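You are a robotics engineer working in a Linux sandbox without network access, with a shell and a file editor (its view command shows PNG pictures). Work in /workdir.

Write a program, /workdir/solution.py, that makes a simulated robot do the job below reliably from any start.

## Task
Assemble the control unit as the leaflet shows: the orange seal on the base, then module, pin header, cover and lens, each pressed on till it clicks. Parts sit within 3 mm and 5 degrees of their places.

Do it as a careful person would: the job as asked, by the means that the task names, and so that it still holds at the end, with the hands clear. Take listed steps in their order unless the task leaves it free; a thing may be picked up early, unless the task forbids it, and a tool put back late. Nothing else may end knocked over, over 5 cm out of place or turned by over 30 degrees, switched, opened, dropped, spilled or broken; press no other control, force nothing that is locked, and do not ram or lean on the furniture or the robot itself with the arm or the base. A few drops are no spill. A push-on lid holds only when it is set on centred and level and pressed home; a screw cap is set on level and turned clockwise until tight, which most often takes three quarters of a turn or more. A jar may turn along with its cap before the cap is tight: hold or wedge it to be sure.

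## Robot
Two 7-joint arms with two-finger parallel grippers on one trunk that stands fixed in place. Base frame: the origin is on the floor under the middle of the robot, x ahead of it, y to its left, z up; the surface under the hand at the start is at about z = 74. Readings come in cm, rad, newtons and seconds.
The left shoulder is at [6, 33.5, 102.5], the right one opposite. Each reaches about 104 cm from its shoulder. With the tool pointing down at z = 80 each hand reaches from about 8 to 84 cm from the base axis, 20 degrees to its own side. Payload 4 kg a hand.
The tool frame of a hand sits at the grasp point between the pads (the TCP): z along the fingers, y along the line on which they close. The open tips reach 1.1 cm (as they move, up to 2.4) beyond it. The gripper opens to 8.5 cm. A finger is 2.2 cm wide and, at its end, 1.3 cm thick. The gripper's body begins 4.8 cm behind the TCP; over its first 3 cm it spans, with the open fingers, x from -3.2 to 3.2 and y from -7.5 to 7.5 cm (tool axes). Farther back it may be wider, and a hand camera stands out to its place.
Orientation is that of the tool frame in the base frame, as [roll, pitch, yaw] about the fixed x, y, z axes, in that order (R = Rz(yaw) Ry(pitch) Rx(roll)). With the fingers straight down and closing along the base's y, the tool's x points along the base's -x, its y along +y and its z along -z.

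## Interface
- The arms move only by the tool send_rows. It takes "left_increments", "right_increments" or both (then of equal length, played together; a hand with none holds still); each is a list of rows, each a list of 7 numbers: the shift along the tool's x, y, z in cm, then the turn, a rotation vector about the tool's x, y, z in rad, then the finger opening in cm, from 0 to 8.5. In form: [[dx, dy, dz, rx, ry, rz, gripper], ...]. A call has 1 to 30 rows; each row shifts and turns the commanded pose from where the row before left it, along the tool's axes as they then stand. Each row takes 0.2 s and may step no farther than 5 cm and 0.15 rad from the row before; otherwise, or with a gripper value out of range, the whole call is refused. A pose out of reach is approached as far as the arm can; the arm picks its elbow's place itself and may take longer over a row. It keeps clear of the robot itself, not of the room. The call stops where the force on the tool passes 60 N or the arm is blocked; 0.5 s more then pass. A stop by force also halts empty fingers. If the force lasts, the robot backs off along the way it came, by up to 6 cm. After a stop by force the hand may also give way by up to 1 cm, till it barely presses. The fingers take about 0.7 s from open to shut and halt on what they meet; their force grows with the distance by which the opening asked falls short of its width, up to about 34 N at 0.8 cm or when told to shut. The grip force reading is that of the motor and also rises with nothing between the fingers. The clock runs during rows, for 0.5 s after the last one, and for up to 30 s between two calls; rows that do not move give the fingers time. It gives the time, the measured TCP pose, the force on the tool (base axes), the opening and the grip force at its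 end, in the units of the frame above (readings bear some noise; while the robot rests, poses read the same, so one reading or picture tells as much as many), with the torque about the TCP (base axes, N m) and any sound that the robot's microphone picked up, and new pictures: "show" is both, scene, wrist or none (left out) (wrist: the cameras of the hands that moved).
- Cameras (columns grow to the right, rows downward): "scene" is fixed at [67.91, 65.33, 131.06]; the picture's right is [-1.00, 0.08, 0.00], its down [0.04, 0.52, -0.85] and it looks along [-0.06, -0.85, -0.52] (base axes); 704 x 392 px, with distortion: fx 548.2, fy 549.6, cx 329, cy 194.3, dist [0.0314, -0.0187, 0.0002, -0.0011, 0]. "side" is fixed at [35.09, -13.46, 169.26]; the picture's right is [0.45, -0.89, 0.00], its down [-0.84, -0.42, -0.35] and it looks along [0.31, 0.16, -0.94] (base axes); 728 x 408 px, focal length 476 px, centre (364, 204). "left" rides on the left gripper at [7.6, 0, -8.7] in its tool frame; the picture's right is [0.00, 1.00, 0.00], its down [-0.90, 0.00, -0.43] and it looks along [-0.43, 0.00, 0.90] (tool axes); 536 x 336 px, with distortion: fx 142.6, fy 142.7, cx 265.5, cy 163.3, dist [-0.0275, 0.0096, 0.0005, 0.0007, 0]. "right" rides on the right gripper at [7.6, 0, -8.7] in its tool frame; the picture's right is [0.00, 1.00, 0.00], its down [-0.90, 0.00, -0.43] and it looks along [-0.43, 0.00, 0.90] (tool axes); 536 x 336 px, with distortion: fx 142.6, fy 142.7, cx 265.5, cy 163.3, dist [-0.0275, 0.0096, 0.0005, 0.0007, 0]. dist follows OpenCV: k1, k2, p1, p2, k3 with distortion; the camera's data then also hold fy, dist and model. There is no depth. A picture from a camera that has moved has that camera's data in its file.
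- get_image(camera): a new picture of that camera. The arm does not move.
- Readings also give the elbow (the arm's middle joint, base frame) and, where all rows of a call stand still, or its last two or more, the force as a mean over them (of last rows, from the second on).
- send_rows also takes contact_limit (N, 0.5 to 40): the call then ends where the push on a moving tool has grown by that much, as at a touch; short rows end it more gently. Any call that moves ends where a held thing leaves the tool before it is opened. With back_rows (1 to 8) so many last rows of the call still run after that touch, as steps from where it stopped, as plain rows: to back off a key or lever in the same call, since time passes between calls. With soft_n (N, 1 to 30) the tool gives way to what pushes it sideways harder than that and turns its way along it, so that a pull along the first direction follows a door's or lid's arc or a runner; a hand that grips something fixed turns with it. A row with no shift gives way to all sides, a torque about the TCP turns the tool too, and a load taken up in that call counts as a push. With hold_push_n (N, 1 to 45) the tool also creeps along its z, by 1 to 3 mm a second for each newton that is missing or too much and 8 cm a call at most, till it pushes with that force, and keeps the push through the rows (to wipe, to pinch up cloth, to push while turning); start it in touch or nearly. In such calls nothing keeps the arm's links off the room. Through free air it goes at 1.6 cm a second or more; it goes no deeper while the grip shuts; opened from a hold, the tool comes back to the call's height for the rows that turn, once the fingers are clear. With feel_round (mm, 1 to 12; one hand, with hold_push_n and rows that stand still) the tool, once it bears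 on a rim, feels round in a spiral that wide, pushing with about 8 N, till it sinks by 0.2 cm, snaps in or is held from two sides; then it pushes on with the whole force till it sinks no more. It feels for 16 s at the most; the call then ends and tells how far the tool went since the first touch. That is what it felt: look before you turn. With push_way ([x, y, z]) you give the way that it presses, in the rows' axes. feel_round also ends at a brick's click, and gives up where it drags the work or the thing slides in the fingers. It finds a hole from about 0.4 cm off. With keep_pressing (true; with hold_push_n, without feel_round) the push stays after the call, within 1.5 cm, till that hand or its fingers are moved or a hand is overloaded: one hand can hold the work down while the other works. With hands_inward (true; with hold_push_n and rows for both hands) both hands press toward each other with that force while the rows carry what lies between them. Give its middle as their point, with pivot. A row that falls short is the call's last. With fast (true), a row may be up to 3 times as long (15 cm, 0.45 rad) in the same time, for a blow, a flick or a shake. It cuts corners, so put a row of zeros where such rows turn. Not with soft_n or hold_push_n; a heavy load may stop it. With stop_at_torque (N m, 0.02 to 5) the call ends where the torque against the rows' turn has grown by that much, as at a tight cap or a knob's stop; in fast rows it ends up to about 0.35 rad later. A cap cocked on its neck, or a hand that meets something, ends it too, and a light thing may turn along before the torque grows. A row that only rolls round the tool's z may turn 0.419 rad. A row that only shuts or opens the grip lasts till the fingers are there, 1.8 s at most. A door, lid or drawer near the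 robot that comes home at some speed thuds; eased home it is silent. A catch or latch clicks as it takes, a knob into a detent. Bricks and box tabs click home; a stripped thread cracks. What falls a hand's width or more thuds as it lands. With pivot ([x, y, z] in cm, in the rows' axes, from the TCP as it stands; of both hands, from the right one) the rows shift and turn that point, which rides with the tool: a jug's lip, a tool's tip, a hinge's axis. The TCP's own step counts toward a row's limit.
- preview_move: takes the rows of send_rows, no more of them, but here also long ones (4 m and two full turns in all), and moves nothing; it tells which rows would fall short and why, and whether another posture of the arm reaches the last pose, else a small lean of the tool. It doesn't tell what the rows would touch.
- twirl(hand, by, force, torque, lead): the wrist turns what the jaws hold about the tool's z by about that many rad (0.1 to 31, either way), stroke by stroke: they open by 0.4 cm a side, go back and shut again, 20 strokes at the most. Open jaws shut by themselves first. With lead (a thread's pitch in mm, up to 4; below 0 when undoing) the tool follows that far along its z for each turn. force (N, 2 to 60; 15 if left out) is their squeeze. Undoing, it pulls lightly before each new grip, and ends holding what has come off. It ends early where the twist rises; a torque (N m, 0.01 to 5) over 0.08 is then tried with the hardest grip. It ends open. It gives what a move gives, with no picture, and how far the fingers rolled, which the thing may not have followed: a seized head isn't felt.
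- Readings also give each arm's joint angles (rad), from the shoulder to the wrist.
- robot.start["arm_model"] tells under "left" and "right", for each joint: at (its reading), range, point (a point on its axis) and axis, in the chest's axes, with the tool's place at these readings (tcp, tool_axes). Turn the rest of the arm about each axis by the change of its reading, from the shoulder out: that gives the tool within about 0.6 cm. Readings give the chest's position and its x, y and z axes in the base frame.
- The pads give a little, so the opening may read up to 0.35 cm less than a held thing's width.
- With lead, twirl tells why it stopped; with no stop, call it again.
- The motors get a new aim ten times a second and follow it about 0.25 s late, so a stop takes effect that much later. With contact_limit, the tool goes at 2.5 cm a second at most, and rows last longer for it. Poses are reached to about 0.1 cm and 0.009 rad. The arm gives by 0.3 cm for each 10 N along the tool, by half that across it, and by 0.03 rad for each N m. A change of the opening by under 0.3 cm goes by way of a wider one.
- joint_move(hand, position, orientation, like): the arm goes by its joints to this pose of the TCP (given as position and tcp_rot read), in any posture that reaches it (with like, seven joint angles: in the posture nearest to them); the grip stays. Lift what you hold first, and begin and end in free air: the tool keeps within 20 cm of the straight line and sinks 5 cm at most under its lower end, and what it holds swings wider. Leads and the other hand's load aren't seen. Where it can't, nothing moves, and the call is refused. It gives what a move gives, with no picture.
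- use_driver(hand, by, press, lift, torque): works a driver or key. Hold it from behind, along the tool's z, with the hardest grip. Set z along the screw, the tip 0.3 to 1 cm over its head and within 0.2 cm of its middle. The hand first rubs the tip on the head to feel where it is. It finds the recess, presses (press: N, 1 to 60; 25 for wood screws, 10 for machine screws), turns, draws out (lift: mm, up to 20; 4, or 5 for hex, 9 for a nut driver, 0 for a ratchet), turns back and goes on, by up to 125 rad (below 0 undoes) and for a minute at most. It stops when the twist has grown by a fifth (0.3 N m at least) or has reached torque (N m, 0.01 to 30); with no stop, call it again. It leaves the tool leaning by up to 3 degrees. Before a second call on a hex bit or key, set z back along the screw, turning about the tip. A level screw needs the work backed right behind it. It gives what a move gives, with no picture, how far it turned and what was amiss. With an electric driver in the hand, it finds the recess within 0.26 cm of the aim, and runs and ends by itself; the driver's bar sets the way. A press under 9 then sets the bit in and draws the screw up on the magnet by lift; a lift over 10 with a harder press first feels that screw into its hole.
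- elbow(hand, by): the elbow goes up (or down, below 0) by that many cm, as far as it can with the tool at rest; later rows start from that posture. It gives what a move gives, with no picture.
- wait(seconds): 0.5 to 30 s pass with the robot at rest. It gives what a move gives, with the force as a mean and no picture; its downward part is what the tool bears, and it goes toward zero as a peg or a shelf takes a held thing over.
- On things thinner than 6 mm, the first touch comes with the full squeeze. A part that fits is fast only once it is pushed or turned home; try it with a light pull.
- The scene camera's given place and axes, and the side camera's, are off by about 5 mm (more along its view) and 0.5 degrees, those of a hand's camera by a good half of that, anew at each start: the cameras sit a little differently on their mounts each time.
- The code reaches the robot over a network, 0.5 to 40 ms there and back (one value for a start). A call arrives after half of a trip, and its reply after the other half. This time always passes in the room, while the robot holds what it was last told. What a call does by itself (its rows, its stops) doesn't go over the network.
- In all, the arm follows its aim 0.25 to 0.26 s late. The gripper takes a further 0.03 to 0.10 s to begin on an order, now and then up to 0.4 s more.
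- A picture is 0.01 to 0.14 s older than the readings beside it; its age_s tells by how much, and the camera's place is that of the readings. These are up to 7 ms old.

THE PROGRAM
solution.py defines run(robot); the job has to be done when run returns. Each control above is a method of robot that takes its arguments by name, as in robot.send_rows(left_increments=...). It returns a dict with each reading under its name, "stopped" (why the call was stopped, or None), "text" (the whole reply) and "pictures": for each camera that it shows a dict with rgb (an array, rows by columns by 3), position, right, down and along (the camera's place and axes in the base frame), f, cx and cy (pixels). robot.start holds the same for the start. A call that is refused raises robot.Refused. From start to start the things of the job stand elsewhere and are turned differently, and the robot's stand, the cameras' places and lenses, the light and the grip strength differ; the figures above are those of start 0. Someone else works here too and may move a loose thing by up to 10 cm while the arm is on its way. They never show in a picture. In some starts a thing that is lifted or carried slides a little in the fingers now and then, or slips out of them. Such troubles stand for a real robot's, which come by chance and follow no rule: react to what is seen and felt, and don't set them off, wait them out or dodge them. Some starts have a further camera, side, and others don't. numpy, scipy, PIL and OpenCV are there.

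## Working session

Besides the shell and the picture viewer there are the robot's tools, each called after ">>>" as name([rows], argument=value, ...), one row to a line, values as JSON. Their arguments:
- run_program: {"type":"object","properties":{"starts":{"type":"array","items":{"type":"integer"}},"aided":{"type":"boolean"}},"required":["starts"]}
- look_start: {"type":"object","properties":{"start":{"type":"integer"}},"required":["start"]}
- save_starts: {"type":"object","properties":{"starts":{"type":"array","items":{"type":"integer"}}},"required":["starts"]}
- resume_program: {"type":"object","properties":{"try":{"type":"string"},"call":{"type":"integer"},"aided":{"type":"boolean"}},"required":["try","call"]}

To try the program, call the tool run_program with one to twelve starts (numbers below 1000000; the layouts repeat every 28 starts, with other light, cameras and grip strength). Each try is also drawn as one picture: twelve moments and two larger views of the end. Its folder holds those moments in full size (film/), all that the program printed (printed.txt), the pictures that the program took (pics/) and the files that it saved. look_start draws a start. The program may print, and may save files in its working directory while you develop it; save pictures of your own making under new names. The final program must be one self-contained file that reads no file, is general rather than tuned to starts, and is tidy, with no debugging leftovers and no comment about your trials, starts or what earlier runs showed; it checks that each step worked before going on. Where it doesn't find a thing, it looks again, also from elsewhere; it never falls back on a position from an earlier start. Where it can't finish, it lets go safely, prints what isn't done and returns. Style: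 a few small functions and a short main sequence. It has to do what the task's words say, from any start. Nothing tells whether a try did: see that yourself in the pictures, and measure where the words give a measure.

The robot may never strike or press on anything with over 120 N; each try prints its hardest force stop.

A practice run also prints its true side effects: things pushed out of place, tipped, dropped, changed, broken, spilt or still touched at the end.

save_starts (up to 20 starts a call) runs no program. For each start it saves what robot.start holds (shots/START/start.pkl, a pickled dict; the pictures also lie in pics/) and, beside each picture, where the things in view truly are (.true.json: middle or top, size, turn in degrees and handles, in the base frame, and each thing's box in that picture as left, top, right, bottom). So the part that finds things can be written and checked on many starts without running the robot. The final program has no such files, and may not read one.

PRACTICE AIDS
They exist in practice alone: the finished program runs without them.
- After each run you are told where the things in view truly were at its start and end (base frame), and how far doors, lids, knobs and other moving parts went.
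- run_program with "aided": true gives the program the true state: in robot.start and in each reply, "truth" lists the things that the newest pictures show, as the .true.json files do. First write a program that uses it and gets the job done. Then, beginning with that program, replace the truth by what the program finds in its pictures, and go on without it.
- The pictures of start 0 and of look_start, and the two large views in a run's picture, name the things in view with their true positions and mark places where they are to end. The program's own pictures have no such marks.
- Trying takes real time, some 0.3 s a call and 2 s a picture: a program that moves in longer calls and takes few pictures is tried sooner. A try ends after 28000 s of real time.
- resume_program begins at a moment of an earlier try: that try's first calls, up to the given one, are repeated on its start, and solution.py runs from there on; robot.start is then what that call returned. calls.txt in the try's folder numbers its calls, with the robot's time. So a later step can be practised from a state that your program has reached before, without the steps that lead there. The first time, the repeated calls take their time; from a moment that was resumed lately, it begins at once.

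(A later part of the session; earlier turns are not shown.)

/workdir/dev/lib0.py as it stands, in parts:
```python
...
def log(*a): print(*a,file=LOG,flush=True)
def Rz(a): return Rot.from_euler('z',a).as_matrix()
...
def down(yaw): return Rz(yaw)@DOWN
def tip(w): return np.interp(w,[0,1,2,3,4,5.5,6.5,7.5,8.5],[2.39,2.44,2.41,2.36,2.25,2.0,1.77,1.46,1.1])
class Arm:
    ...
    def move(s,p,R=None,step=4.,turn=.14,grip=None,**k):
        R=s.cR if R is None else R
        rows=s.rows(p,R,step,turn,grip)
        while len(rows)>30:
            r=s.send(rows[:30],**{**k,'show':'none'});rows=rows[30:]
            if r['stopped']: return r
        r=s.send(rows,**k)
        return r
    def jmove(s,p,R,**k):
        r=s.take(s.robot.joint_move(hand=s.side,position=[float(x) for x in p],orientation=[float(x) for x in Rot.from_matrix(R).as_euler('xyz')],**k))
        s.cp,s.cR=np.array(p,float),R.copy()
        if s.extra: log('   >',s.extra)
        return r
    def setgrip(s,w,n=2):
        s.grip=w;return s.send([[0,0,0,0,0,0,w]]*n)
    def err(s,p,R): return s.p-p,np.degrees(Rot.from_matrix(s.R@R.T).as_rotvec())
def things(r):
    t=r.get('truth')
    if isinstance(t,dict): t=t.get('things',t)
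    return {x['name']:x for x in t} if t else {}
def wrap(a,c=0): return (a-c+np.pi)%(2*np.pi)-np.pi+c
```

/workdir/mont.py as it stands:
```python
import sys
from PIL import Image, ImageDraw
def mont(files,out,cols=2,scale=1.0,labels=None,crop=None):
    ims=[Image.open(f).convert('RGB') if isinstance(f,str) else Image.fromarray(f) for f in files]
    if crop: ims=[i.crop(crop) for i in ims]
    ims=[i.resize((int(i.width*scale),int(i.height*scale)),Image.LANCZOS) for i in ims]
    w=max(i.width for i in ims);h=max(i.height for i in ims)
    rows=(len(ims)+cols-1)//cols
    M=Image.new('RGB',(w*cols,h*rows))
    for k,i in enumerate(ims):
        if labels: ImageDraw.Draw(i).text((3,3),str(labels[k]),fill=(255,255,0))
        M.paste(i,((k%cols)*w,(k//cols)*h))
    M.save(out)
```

```bash
cd /workdir; D=$(ls -d runs/* | tail -1); grep -v "^[0-4] " $D/log.txt | cut -c1-150; python3 -c "
from mont import *
import pickle
S=pickle.load(open('$D/shots.pkl','rb'))
for n,ns in (('a',('driver module','signal lens','pin header')),('b',('housing cover','frame seal','housing base'))):
    s=[x for x in S if x[0] in ns and x[1]!='hand']
    mont([x[3]['pictures']['side']['rgb'] for x in s],f'/tmp/{n}.png',5,0.9,[x[:2] for x in s],crop=(150,0,578,408))
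"
```

```text
signal lens 1.34 (array([0.02 , 0.05 , 0.049]), array([-0.134,  0.11 , -0.085]))
   > ['right hand out of reach, approached as far as the arm can: row 6 (row 6: joint 6 at its end (1 is at the shoulder); short by 2.3 cm and 0.122 r
   > ['right hand out of reach, approached as far as the arm can: row 1 (row 1: joint 6 at its end (1 is at the shoulder); short by 2.3 cm and 0.122 r
   > ['right hand out of reach, approached as far as the arm can: row 10 (row 10: joint 3, 7 at its end (1 is at the shoulder); short by 0.1 cm and 0.
   > ['right hand out of reach, approached as far as the arm can: row 10 (row 10: joint 3, 7 at its end (1 is at the shoulder); short by 0.1 cm and 0.
   > ['right hand out of reach, approached as far as the arm can: row 1 (row 1: joint 3, 7 at its end (1 is at the shoulder); short by 0.3 cm and 0.10
housing cover 5.51 (array([ 0.09, -0.41,  0.  ]), array([-0.092, -0.076, -0.185]))
   > ['right hand out of reach, approached as far as the arm can: row 5 (row 5: joint 4 at its end (1 is at the shoulder); short by 1.9 cm and 0.0 rad
   > ['right hand out of reach, approached as far as the arm can: row 6 (row 6: joint 6 at its end (1 is at the shoulder); short by 1.2 cm and 0.07 ra
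   > ['right hand out of reach, approached as far as the arm can: row 1 (row 1: joint 6 at its end (1 is at the shoulder); short by 2.2 cm and 0.14 ra
   > ['right hand out of reach, approached as far as the arm can: row 21 (row 21: joint 7 at its end (1 is at the shoulder); short by 1.6 cm and 0.14 
   > ['right hand out of reach, approached as far as the arm can: row 1 (row 1: joint 7 at its end (1 is at the shoulder); short by 0.3 cm and 0.122 r
   > ['right hand out of reach, approached as far as the arm can: row 1 (row 1: joint 7 at its end (1 is at the shoulder); short by 0.1 cm and 0.14 ra
   > ['right hand out of reach, approached as far as the arm can: row 1 (row 1: joint 7 at its end (1 is at the shoulder); short by 0.3 cm and 0.122 r
   > ['right hand out of reach, approached as far as the arm can: row 2 (row 2: joint 6, 7 at its end (1 is at the shoulder); short by 1.4 cm and 0.14
   > ['right hand out of reach, approached as far as the arm can: row 1 (row 1: joint 6, 7 at its end (1 is at the shoulder); short by 0.1 cm and 0.14
   > ['right hand out of reach, approached as far as the arm can: row 1 (row 1: joint 6, 7 at its end (1 is at the shoulder); short by 0.1 cm and 0.12
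frame seal 5.79 (array([ 0.09 ,  0.21 , -0.071]), array([ 0.015, -0.107,  0.119]))
   > ['heard: thud', 'stopped in row 2 (right hand): the held thing left the tool; the commanded pose is now the measured one']
   > ['right hand out of reach, approached as far as the arm can: row 4 (row 4: joint 6 at its end (1 is at the shoulder); short by 1.4 cm and 0.087 r
   > ['right hand out of reach, approached as far as the arm can: row 19 (row 19: joint 7 at its end (1 is at the shoulder); short by 2.0 cm and 0.14 
   > ['right hand out of reach, approached as far as the arm can: row 9 (row 9: joint 3, 7 at its end (1 is at the shoulder); short by 0.1 cm and 0.12
   > ['right hand out of reach, approached as far as the arm can: row 11 (row 11: joint 3, 7 at its end (1 is at the shoulder); short by 0.1 cm and 0.
   > ['right hand out of reach, approached as far as the arm can: row 1 (row 1: joint 3, 7 at its end (1 is at the shoulder); short by 0.3 cm and 0.12
   > ['right hand out of reach, approached as far as the arm can: row 1 (row 1: joint 3, 7 at its end (1 is at the shoulder); short by 2.1 cm and 0.14
housing base 5.88 (array([-0.18 ,  0.03 , -0.068]), array([ 0.011,  0.206, -0.197]))
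   > ['right hand out of reach, approached as far as the arm can: row 6 (row 6: joint 6 at its end (1 is at the shoulder); short by 0.7 cm and 0.035 r
   > ['right hand out of reach, approached as far as the arm can: row 1 (row 1: joint 6 at its end (1 is at the shoulder); short by 2.1 cm and 0.122 r
   > ['right hand out of reach, approached as far as the arm can: row 20 (row 20: joint 7 at its end (1 is at the shoulder); short by 0.7 cm and 0.07 
   > ['right hand out of reach, approached as far as the arm can: row 9 (row 9: joint 3, 7 at its end (1 is at the shoulder); short by 0.2 cm and 0.14
   > ['right hand out of reach, approached as far as the arm can: row 11 (row 11: joint 3, 7 at its end (1 is at the shoulder); short by 0.1 cm and 0.
   > ['right hand out of reach, approached as far as the arm can: row 1 (row 1: joint 3, 7 at its end (1 is at the shoulder); short by 0.3 cm and 0.10
   > ['right hand out of reach, approached as far as the arm can: row 1 (row 1: joint 3, 7 at its end (1 is at the shoulder); short by 2.0 cm and 0.14
   > ['right hand out of reach, approached as far as the arm can: row 1 (row 1: joint 3, 7 at its end (1 is at the shoulder); short by 2.4 cm and 0.14
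   > ['right hand out of reach, approached as far as the arm can: row 1 (row 1: joint 3, 7 at its end (1 is at the shoulder); short by 1.6 cm and 0.07
   > ['right hand out of reach, approached as far as the arm can: row 1 (row 1: joint 3, 7 at its end (1 is at the shoulder); short by 1.3 cm and 0.07
   > ['heard: thud, thud']
   > ['right hand out of reach, approached as far as the arm can: row 1 (row 1: joint 3, 7 at its end (1 is at the shoulder); short by 2.7 cm and 0.14
driver module 3.17 (array([0.04 , 0.18 , 0.012]), array([ 0.031, -0.014,  0.188]))
   > ['right hand out of reach, approached as far as the arm can: row 6 (row 6: joint 6 at its end (1 is at the shoulder); short by 2.2 cm and 0.122 r
   > ['right hand out of reach, approached as far as the arm can: row 1 (row 1: joint 6 at its end (1 is at the shoulder); short by 2.4 cm and 0.122 r
   > ['right hand out of reach, approached as far as the arm can: row 21 (row 21: joint 7 at its end (1 is at the shoulder); short by 0.9 cm and 0.052
   > ['right hand out of reach, approached as far as the arm can: row 2 (row 2: joint 6, 7 at its end (1 is at the shoulder); short by 0.2 cm and 0.10
   > ['right hand out of reach, approached as far as the arm can: row 1 (row 1: joint 6, 7 at its end (1 is at the shoulder); short by 0.2 cm and 0.12
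   > ['right hand out of reach, approached as far as the arm can: row 1 (row 1: joint 6, 7 at its end (1 is at the shoulder); short by 0.3 cm and 0.10
   > ['right hand out of reach, approached as far as the arm can: row 1 (row 1: joint 6, 7 at its end (1 is at the shoulder); short by 0.1 cm and 0.07
   > ['right hand out of reach, approached as far as the arm can: row 1 (row 1: joint 6, 7 at its end (1 is at the shoulder); short by 0.1 cm and 0.12
   > ['left hand out of reach, approached as far as the arm can: row 5 (row 5: joint 6, 7 at its end (1 is at the shoulder); short by 1.4 cm and 0.087
   > ['left hand out of reach, approached as far as the arm can: row 1 (row 1: joint 6, 7 at its end (1 is at the shoulder); short by 1.7 cm and 0.087
pin header 0.0 (array([-14.21 ,  20.46 ,  15.752]), array([ 0.069, -0.247, 80.883]))
   > ['left hand out of reach, approached as far as the arm can: row 1 (row 1: joint 6, 7 at its end (1 is at the shoulder); short by 2.1 cm and 0.122
   > ['left hand out of reach, approached as far as the arm can: row 2 (row 2: joint 6, 7 at its end (1 is at the shoulder); short by 0.9 cm and 0.017
   > ['left hand out of reach, approached as far as the arm can: row 11 (row 11: joint 6 at its end (1 is at the shoulder); short by 2.6 cm and 0.087 
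   > ['left hand out of reach, approached as far as the arm can: row 1 (row 1: joint 6 at its end (1 is at the shoulder); short by 2.4 cm and 0.087 ra
   > ['left hand out of reach, approached as far as the arm can: row 1 (row 1: joint 4 at its end (1 is at the shoulder); short by 0.3 cm and 0.07 rad
   > ['left hand out of reach, approached as far as the arm can: row 6 (row 6: joint 4 at its end (1 is at the shoulder); short by 2.3 cm and 0.122 ra
   > ['left hand out of reach, approached as far as the arm can: row 5 (row 5: joint 6 at its end (1 is at the shoulder); short by 2.4 cm and 0.07 rad
   > ['left hand out of reach, approached as far as the arm can: row 1 (row 1: joint 6 at its end (1 is at the shoulder); short by 0.8 cm and 0.052 ra
   > ['left hand out of reach, approached as far as the arm can: row 1 (row 1: joint 6 at its end (1 is at the shoulder); short by 2.0 cm and 0.105 ra
```

View /tmp/a.png

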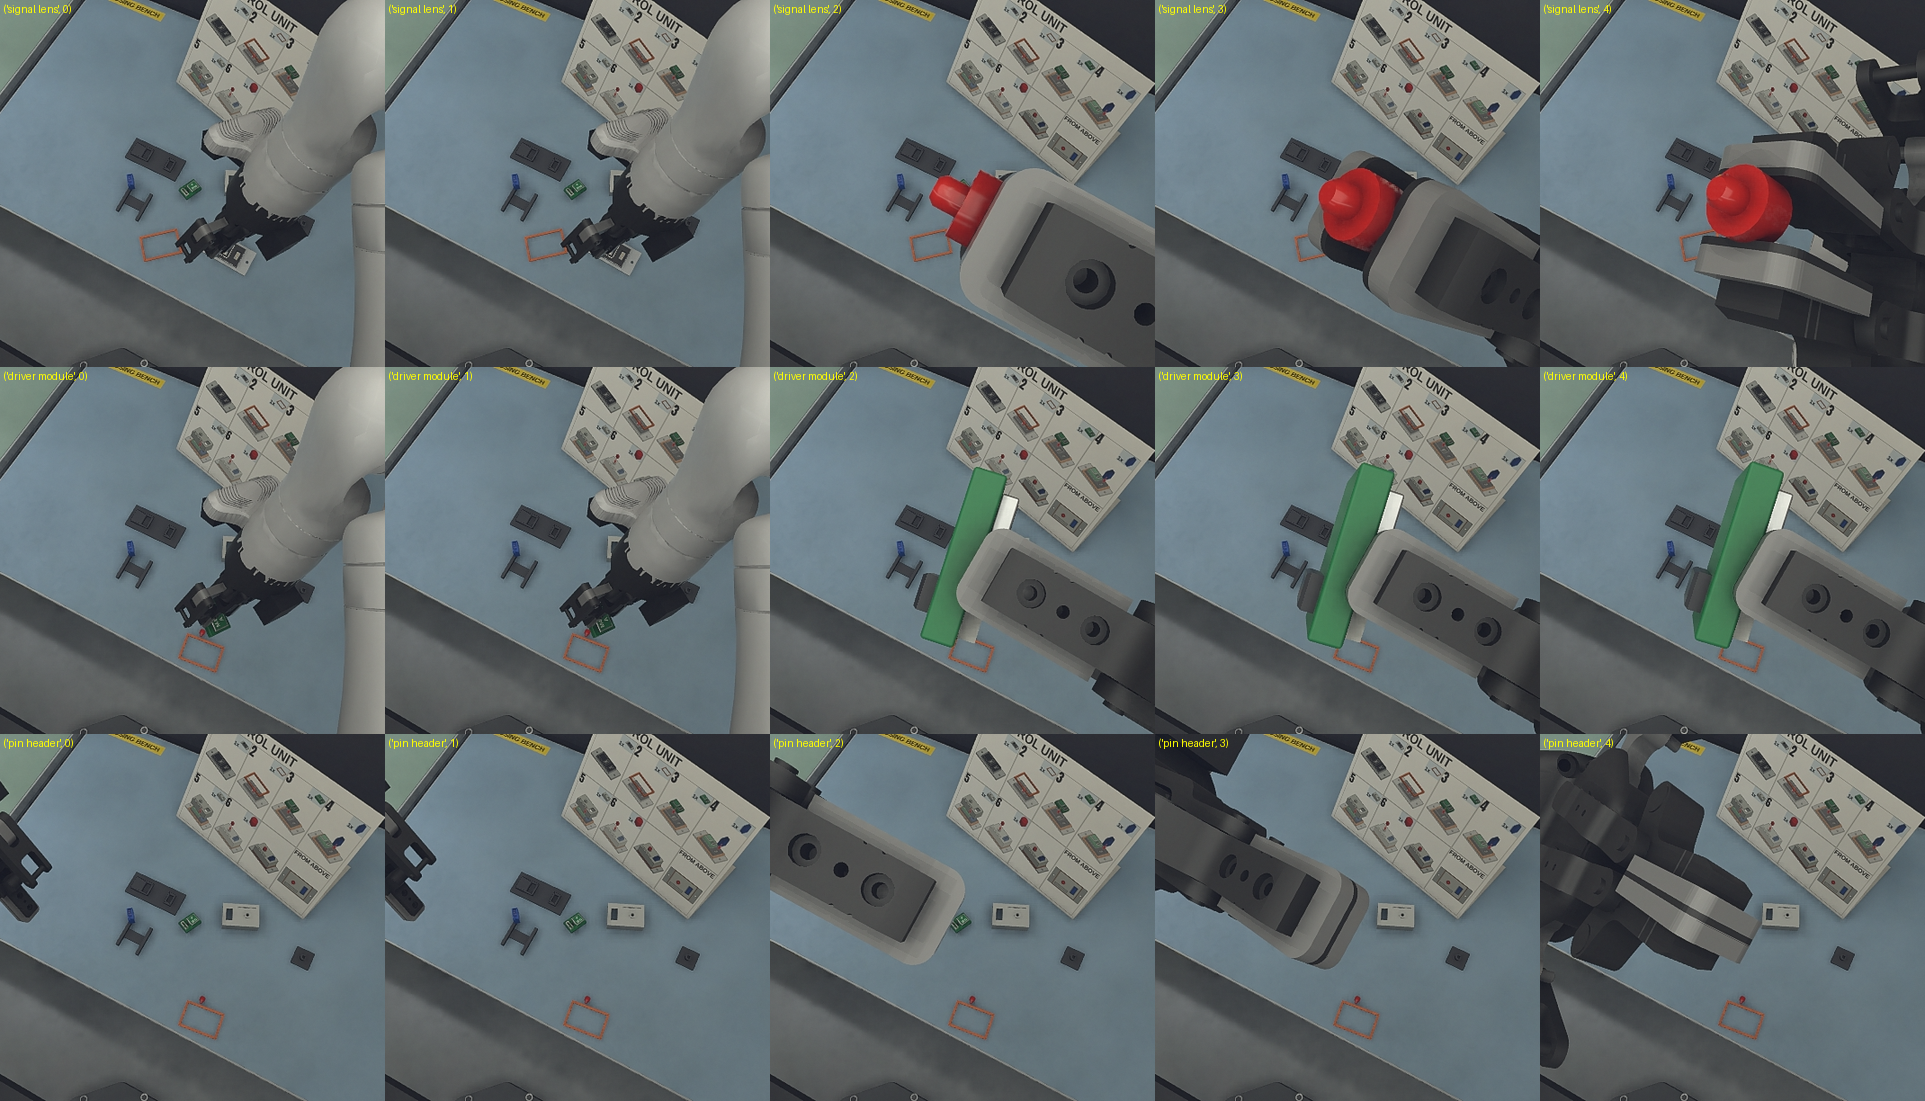

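View /tmp/b.png

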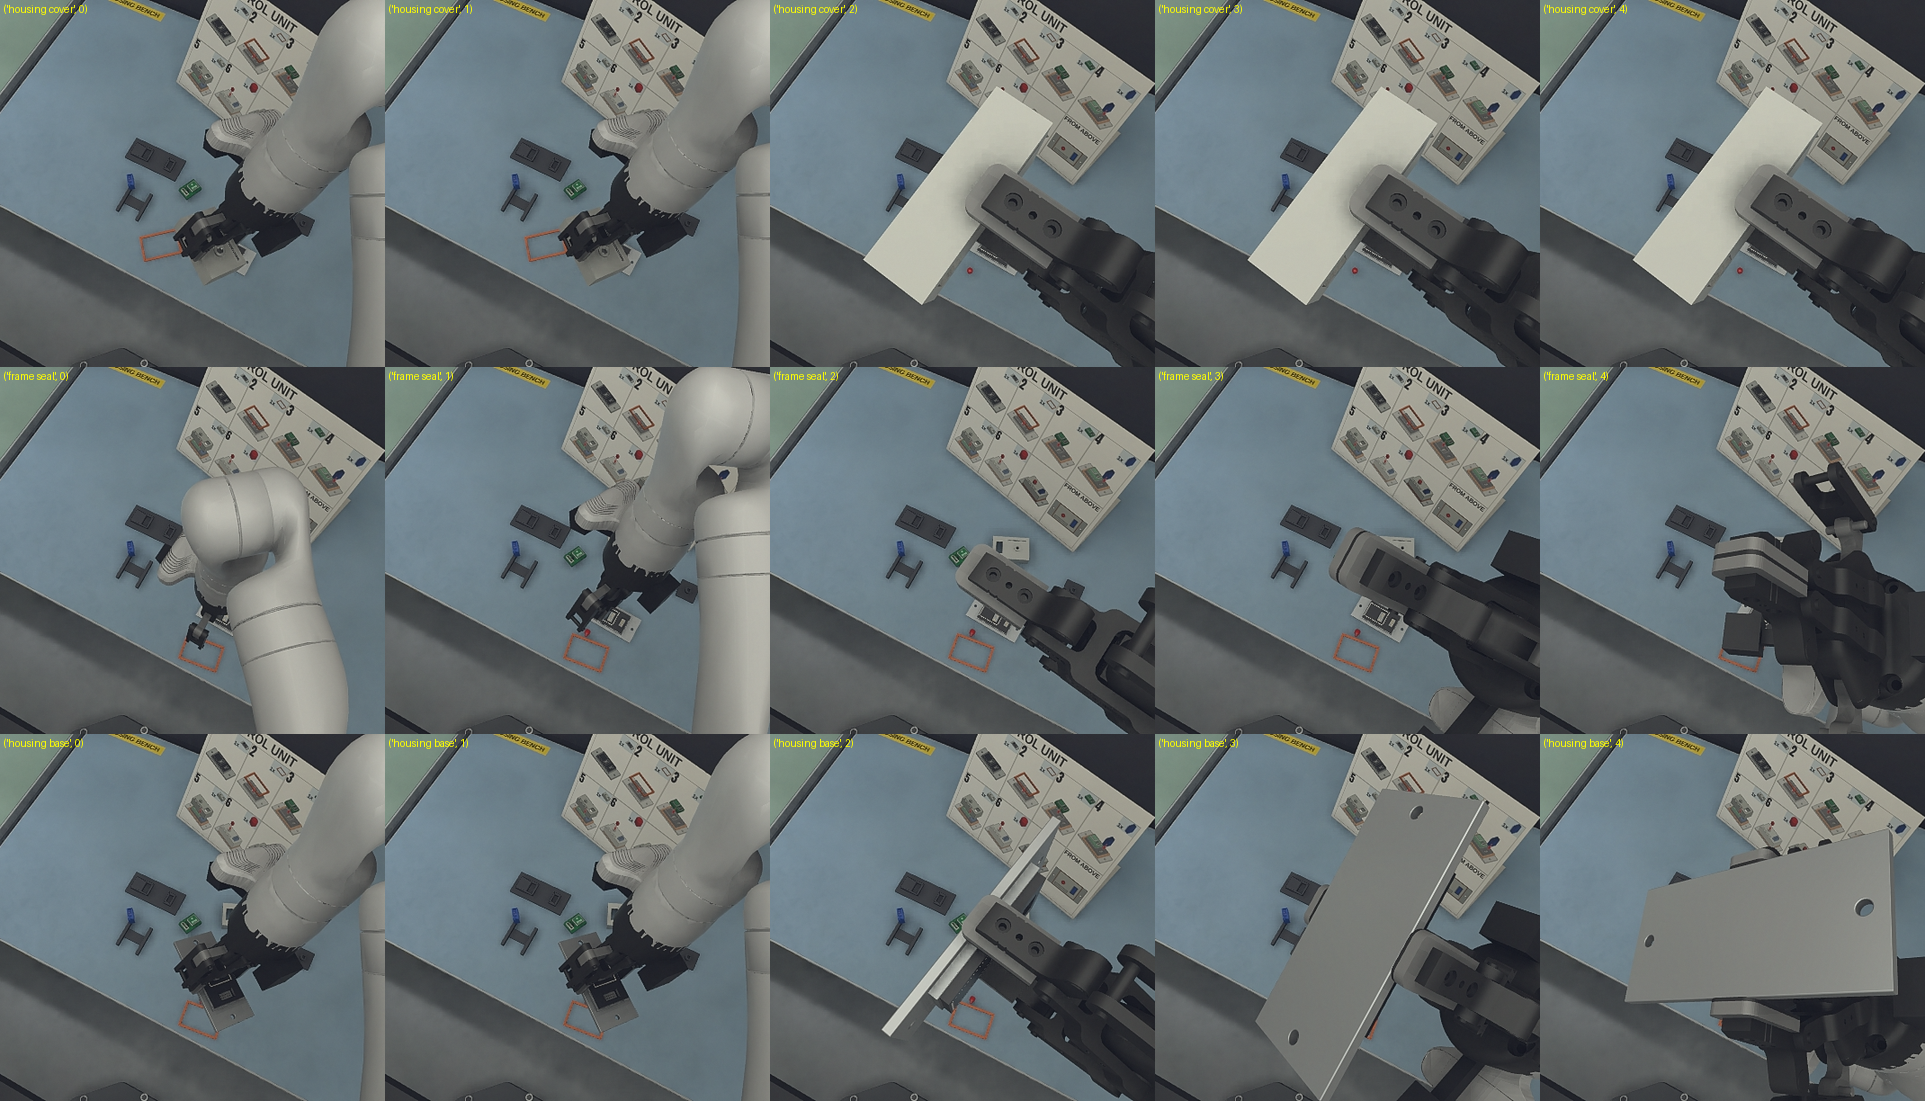

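```bash
cd /workdir; python3 - <<'E'
import pickle,numpy as np,cv2
np.set_printoptions(precision=2,suppress=True)
for s in range(28):
    st=pickle.load(open(f'shots/{s}/start.pkl','rb'))
    P=st['pictures']
    def sharp(k):
        g=cv2.cvtColor(P[k]['rgb'],cv2.COLOR_RGB2GRAY).astype(np.float32)
        a=np.abs(cv2.Laplacian(g,cv2.CV_32F));b=np.abs(cv2.Laplacian(cv2.GaussianBlur(g,(0,0),1.5),cv2.CV_32F))
        return round(float(np.percentile(a,99.5)/np.percentile(b,99.5)),1),int(np.median(g))
    print(s,P['scene']['position'].round(0),P['scene']['along'],int(P['scene']['f']),sharp('scene'),'|',P['left']['f'],P['left']['rgb'].shape[:2],sharp('left'),P['right']['f'],sharp('right'))
E
```

```text
0 [ 68.  65. 131.] [-0.06 -0.85 -0.52] 548 (8.6, 102) | 142.6 (336, 536) (8.3, 107) 142.6 (3.9, 100)
1 [ 22.  60. 138.] [ 0.47 -0.63 -0.61] 548 (7.4, 104) | 142.6 (336, 536) (3.4, 97) 142.6 (5.8, 98)
2 [ 68.  61. 149.] [-0.2  -0.65 -0.74] 430 (5.6, 130) | 142.6 (336, 536) (9.0, 118) 142.6 (4.3, 126)
3 [ 92. -49. 150.] [-0.45  0.47 -0.76] 496 (12.2, 155) | 142.6 (336, 536) (5.7, 171) 142.6 (2.6, 124)
4 [ 21.  56. 140.] [ 0.46 -0.61 -0.64] 459 (8.0, 102) | 142.6 (336, 536) (5.3, 96) 142.6 (5.1, 113)
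5 [ 29.  59. 135.] [ 0.28 -0.73 -0.63] 548 (9.5, 115) | 142.6 (336, 536) (7.0, 117) 142.6 (4.8, 119)
6 [ 49. -74. 137.] [ 0.14  0.82 -0.56] 548 (10.7, 106) | 142.6 (336, 536) (4.4, 144) 142.6 (5.8, 112)
7 [ 29. -64. 136.] [ 0.29  0.75 -0.59] 548 (9.6, 122) | 142.6 (336, 536) (5.3, 135) 142.6 (8.3, 138)
8 [ 59. -54. 162.] [ 0.    0.58 -0.81] 456 (5.6, 136) | 142.6 (336, 536) (2.9, 135) 142.6 (3.0, 90)
9 [ 48. -43. 146.] [ 0.13  0.68 -0.72] 548 (10.1, 143) | 142.6 (336, 536) (2.9, 120) 142.6 (4.2, 132)
10 [ 21.  62. 134.] [ 0.42 -0.71 -0.57] 528 (7.1, 109) | 142.6 (336, 536) (5.3, 93) 142.6 (4.4, 109)
11 [ 13. -34. 147.] [ 0.42  0.59 -0.69] 548 (8.0, 125) | 142.6 (336, 536) (3.6, 125) 142.6 (5.0, 123)
12 [ 82.  46. 152.] [-0.27 -0.6  -0.75] 530 (10.8, 150) | 142.6 (336, 536) (3.0, 121) 142.6 (3.6, 133)
13 [ 40. -56. 156.] [ 0.21  0.57 -0.79] 425 (6.5, 108) | 142.6 (336, 536) (8.9, 118) 142.6 (8.0, 115)
14 [ 17. -61. 138.] [ 0.52  0.59 -0.62] 548 (10.0, 119) | 142.6 (336, 536) (3.2, 127) 142.6 (5.3, 126)
15 [ 67.  70. 142.] [-0.05 -0.76 -0.65] 490 (9.3, 116) | 142.6 (336, 536) (6.1, 120) 142.6 (4.2, 103)
16 [ 55.  61. 142.] [ 0.05 -0.77 -0.64] 548 (9.7, 95) | 142.6 (336, 536) (5.3, 109) 142.6 (2.7, 103)
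17 [ 87.  58. 152.] [-0.27 -0.62 -0.74] 390 (7.6, 95) | 142.6 (336, 536) (2.7, 107) 142.6 (4.6, 118)
18 [ 91.  50. 158.] [-0.33 -0.48 -0.81] 460 (7.9, 143) | 142.6 (336, 536) (3.1, 121) 142.6 (5.3, 127)
19 [ 55.  65. 152.] [ 0.07 -0.64 -0.76] 525 (6.9, 126) | 142.6 (336, 536) (4.5, 128) 142.6 (3.8, 103)
20 [ 45. -65. 141.] [ 0.21  0.7  -0.68] 524 (9.8, 118) | 142.6 (336, 536) (4.4, 112) 142.6 (3.9, 114)
21 [ 29.  59. 143.] [ 0.33 -0.67 -0.66] 531 (9.1, 137) | 142.6 (336, 536) (8.6, 145) 142.6 (5.3, 138)
22 [ 95. -67. 144.] [-0.32  0.64 -0.7 ] 438 (9.1, 119) | 142.6 (336, 536) (3.7, 131) 142.6 (4.7, 126)
23 [ 23.  68. 135.] [ 0.47 -0.7  -0.53] 516 (4.9, 100) | 142.6 (336, 536) (4.5, 96) 142.6 (3.5, 94)
24 [ 57.  59. 158.] [-0.04 -0.65 -0.76] 481 (5.4, 102) | 142.6 (336, 536) (2.7, 110) 142.6 (4.9, 111)
25 [100.  42. 156.] [-0.49 -0.39 -0.78] 452 (6.9, 131) | 142.6 (336, 536) (8.5, 131) 142.6 (3.1, 130)
26 [ 43.  59. 151.] [ 0.2  -0.63 -0.75] 394 (6.7, 128) | 142.6 (336, 536) (4.6, 130) 142.6 (5.3, 134)
27 [ 45. -78. 136.] [ 0.08  0.83 -0.56] 544 (5.7, 122) | 142.6 (336, 536) (4.4, 126) 142.6 (4.9, 105)
```

```bash
cd /workdir && cat > dev/e3.py <<'E'
def goto(H,p,R):
    H.move(p,R,step=3,turn=.1)
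    if np.linalg.norm(H.p-p)>0.5 or np.linalg.norm(H.err(p,R)[1])>3:
        try: H.jmove(p,R)
        except Exception as e: log('refused',e)
def run(robot):
    T=things(robot.start)
    A=Arm(robot,'right');L=Arm(robot,'left')
    L.move([40,45,100],down(-0.5))
    cam=robot.start['pictures']['scene']
    C=np.array(cam['position']);al=np.array(cam['along']);rt=np.array(cam['right']);dn=np.array(cam['down'])
    shots=[]
    for name,w,tz,pre,dist in [('pin header',1.4,76.6,4,11),('housing cover',5.5,75.4,7.5,17),('frame seal',5.8,74.0,7.5,17),('housing base',5.9,74.0,7.5,19),('signal lens',1.3,75.1,3.5,7)]:
        H=A
        c=np.array(T[name]['centre']);yaw=np.radians(T[name]['yaw'])
        if name=='pin header': yaw+=np.pi/2
        yaw=wrap(2*yaw,-2.2)/2
        R=down(yaw)
        p=np.array([c[0],c[1],tz+tip(w)])
        H.move([*p[:2],86],R,grip=pre);H.move(p,R,step=2);q=H.q.copy()
        H.setgrip(0,5);log(name,H.opening,H.err(p,R))
        H.move([*p[:2],82],R)
        r=robot.get_image(camera=H.side);shots.append((name,'hand',H.r,r))
        way=[(H.cp,H.cR),(np.array([55,-40,95]),down(-np.pi/2))]
        H.move(*way[-1])
        for k,(tilt,roll) in enumerate([(50,90),(50,0),(0,0),(0,90),(-45,90),(-45,0)]):
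            z=rt*np.cos(np.radians(tilt))+al*np.sin(np.radians(tilt))
            y=dn;x=np.cross(y,z)
            Rs=np.stack([x,y,z],1)@Rz(np.radians(roll))
            if k==0: flip=Rot.from_matrix(H.cR.T@Rs).magnitude()>Rot.from_matrix(H.cR.T@Rs@Rz(np.pi)).magnitude()
            if flip: Rs=Rs@Rz(np.pi)
            ps=C+al*dist-z*(tip(w)+0.6)
            goto(H,ps,Rs);way.append((ps,Rs));log(k,H.err(ps,Rs),H.q)
            r=robot.get_image(camera='scene');shots.append((name,k,H.r,r))
        for wp in way[2::-1]: goto(H,*wp)
        H.move(p+[0,0,0.1],R,step=2);H.setgrip(pre,4);H.move([*p[:2],90],R)
        pickle.dump(shots,open('shots.pkl','wb'))
E
cat dev/lib0.py dev/e3.py > solution.py
```

```text
(no output)
```

>>> run_program(starts=[20], aided=true)

```text
start 20: the program ran to its end; ended at 241 s after 123 calls; force stops 0; side effects: none; picture: runs/007_start20/film.png
truly, at the start (base frame, cm): housing base middle [61.6, -2.6, 74.7], turned 168.0 degrees; frame seal middle [48.6, -4.7, 74.2], turned -104.0 degrees; driver module middle [76.8, -7.1, 74.8], turned -76.0 degrees; pin header middle [54.7, 5.9, 75.8], turned 141.0 degrees; housing cover middle [60.7, -15.0, 75.5], turned -39.0 degrees; signal lens middle [58.9, -29.0, 74.8], turned -116.0 degrees; seal rest middle [56.5, 13.0, 74.5], turned -90.0 degrees; header stand middle [68.5, 14.0, 74.6], turned -90.0 degrees; lens stand middle [69.5, -24.0, 74.6], turned -90.0 degrees
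truly, at the end (base frame, cm): housing base middle [61.5, -2.4, 74.7], turned 168.0 degrees; frame seal middle [48.6, -4.7, 74.2], turned -104.0 degrees; driver module middle [76.8, -7.1, 74.8], turned -76.0 degrees; pin header middle [54.6, 6.0, 75.8], turned 141.0 degrees; housing cover middle [60.8, -14.9, 75.5], turned -39.0 degrees; signal lens middle [106.2, -26.7, 74.7], turned -53.0 degrees; lens stand middle [69.5, -24.0, 74.6], turned -90.0 degrees; control unit leaflet middle [95.0, -13.3, 87.3], turned -95.0 degrees; seal rest middle [56.5, 13.0, 74.5], turned -90.0 degrees
```

```bash
cd /workdir; D=$(ls -d runs/* | tail -1); grep -v -e "^[0-5] " -e "out of reach" $D/log.txt | cut -c1-150; python3 -c "
from mont import *
import pickle
S=pickle.load(open('$D/shots.pkl','rb'))
s=[x for x in S if x[1]!='hand']
mont([x[3]['pictures']['scene']['rgb'] for x in s],f'/tmp/a.png',6,0.7,[x[:2] for x in s],crop=(130,0,570,392))
"
```

```text
pin header 1.4 (array([-0.06 , -0.03 ,  0.062]), array([ 0.13 ,  0.16 , -0.007]))
housing cover 5.54 (array([-0.1 ,  0.14,  0.16]), array([0.179, 0.076, 0.119]))
frame seal 0.0 (array([-0.09 ,  0.17 ,  0.469]), array([0.216, 0.158, 0.089]))
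housing base 5.89 (array([-0.03 ,  0.02 ,  0.022]), array([0.081, 0.217, 0.106]))
signal lens 1.29 (array([-0.09 ,  0.12 ,  0.069]), array([ 0.296,  0.085, -0.   ]))
   > ['heard: thud, thud', 'stopped in row 14 (right hand): the held thing left the tool; the commanded pose is now the measured one']
```

View /tmp/a.png

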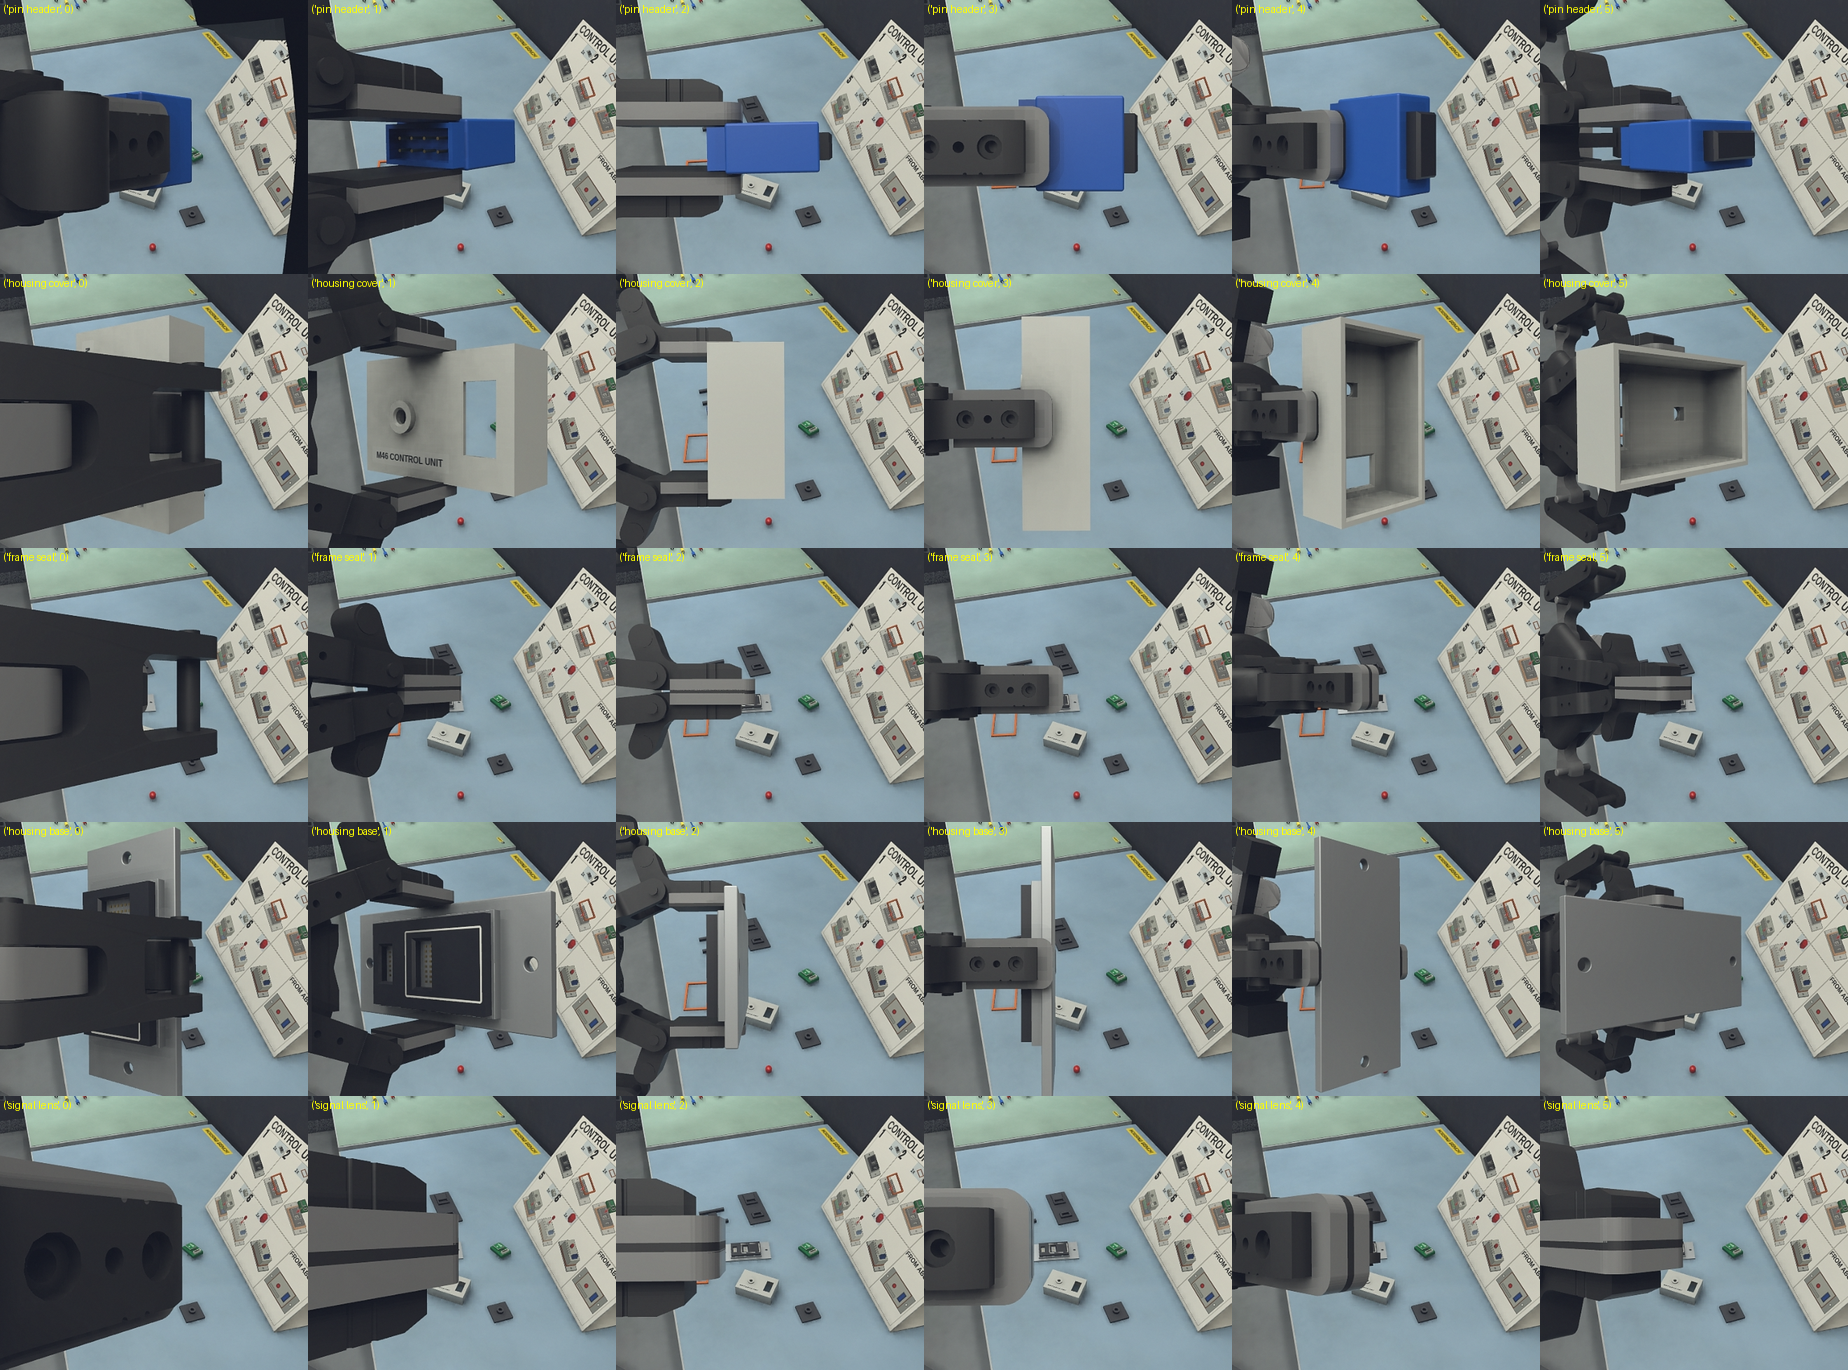

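```bash
cd /workdir; D=runs/007_start20; python3 -c "
from mont import *
import pickle
S=pickle.load(open('$D/shots.pkl','rb'))
g={(x[0],x[1]):x[3]['pictures']['scene']['rgb'] for x in S if x[1]!='hand'}
import numpy as np
gm=lambda a:(255*(a/255.)**0.7).astype(np.uint8)
mont([gm(g['housing base',k]) for k in (0,1,2,3)],f'/tmp/a.png',2,2.4,crop=(150,0,550,392))
"
```

```text
(no output)
```

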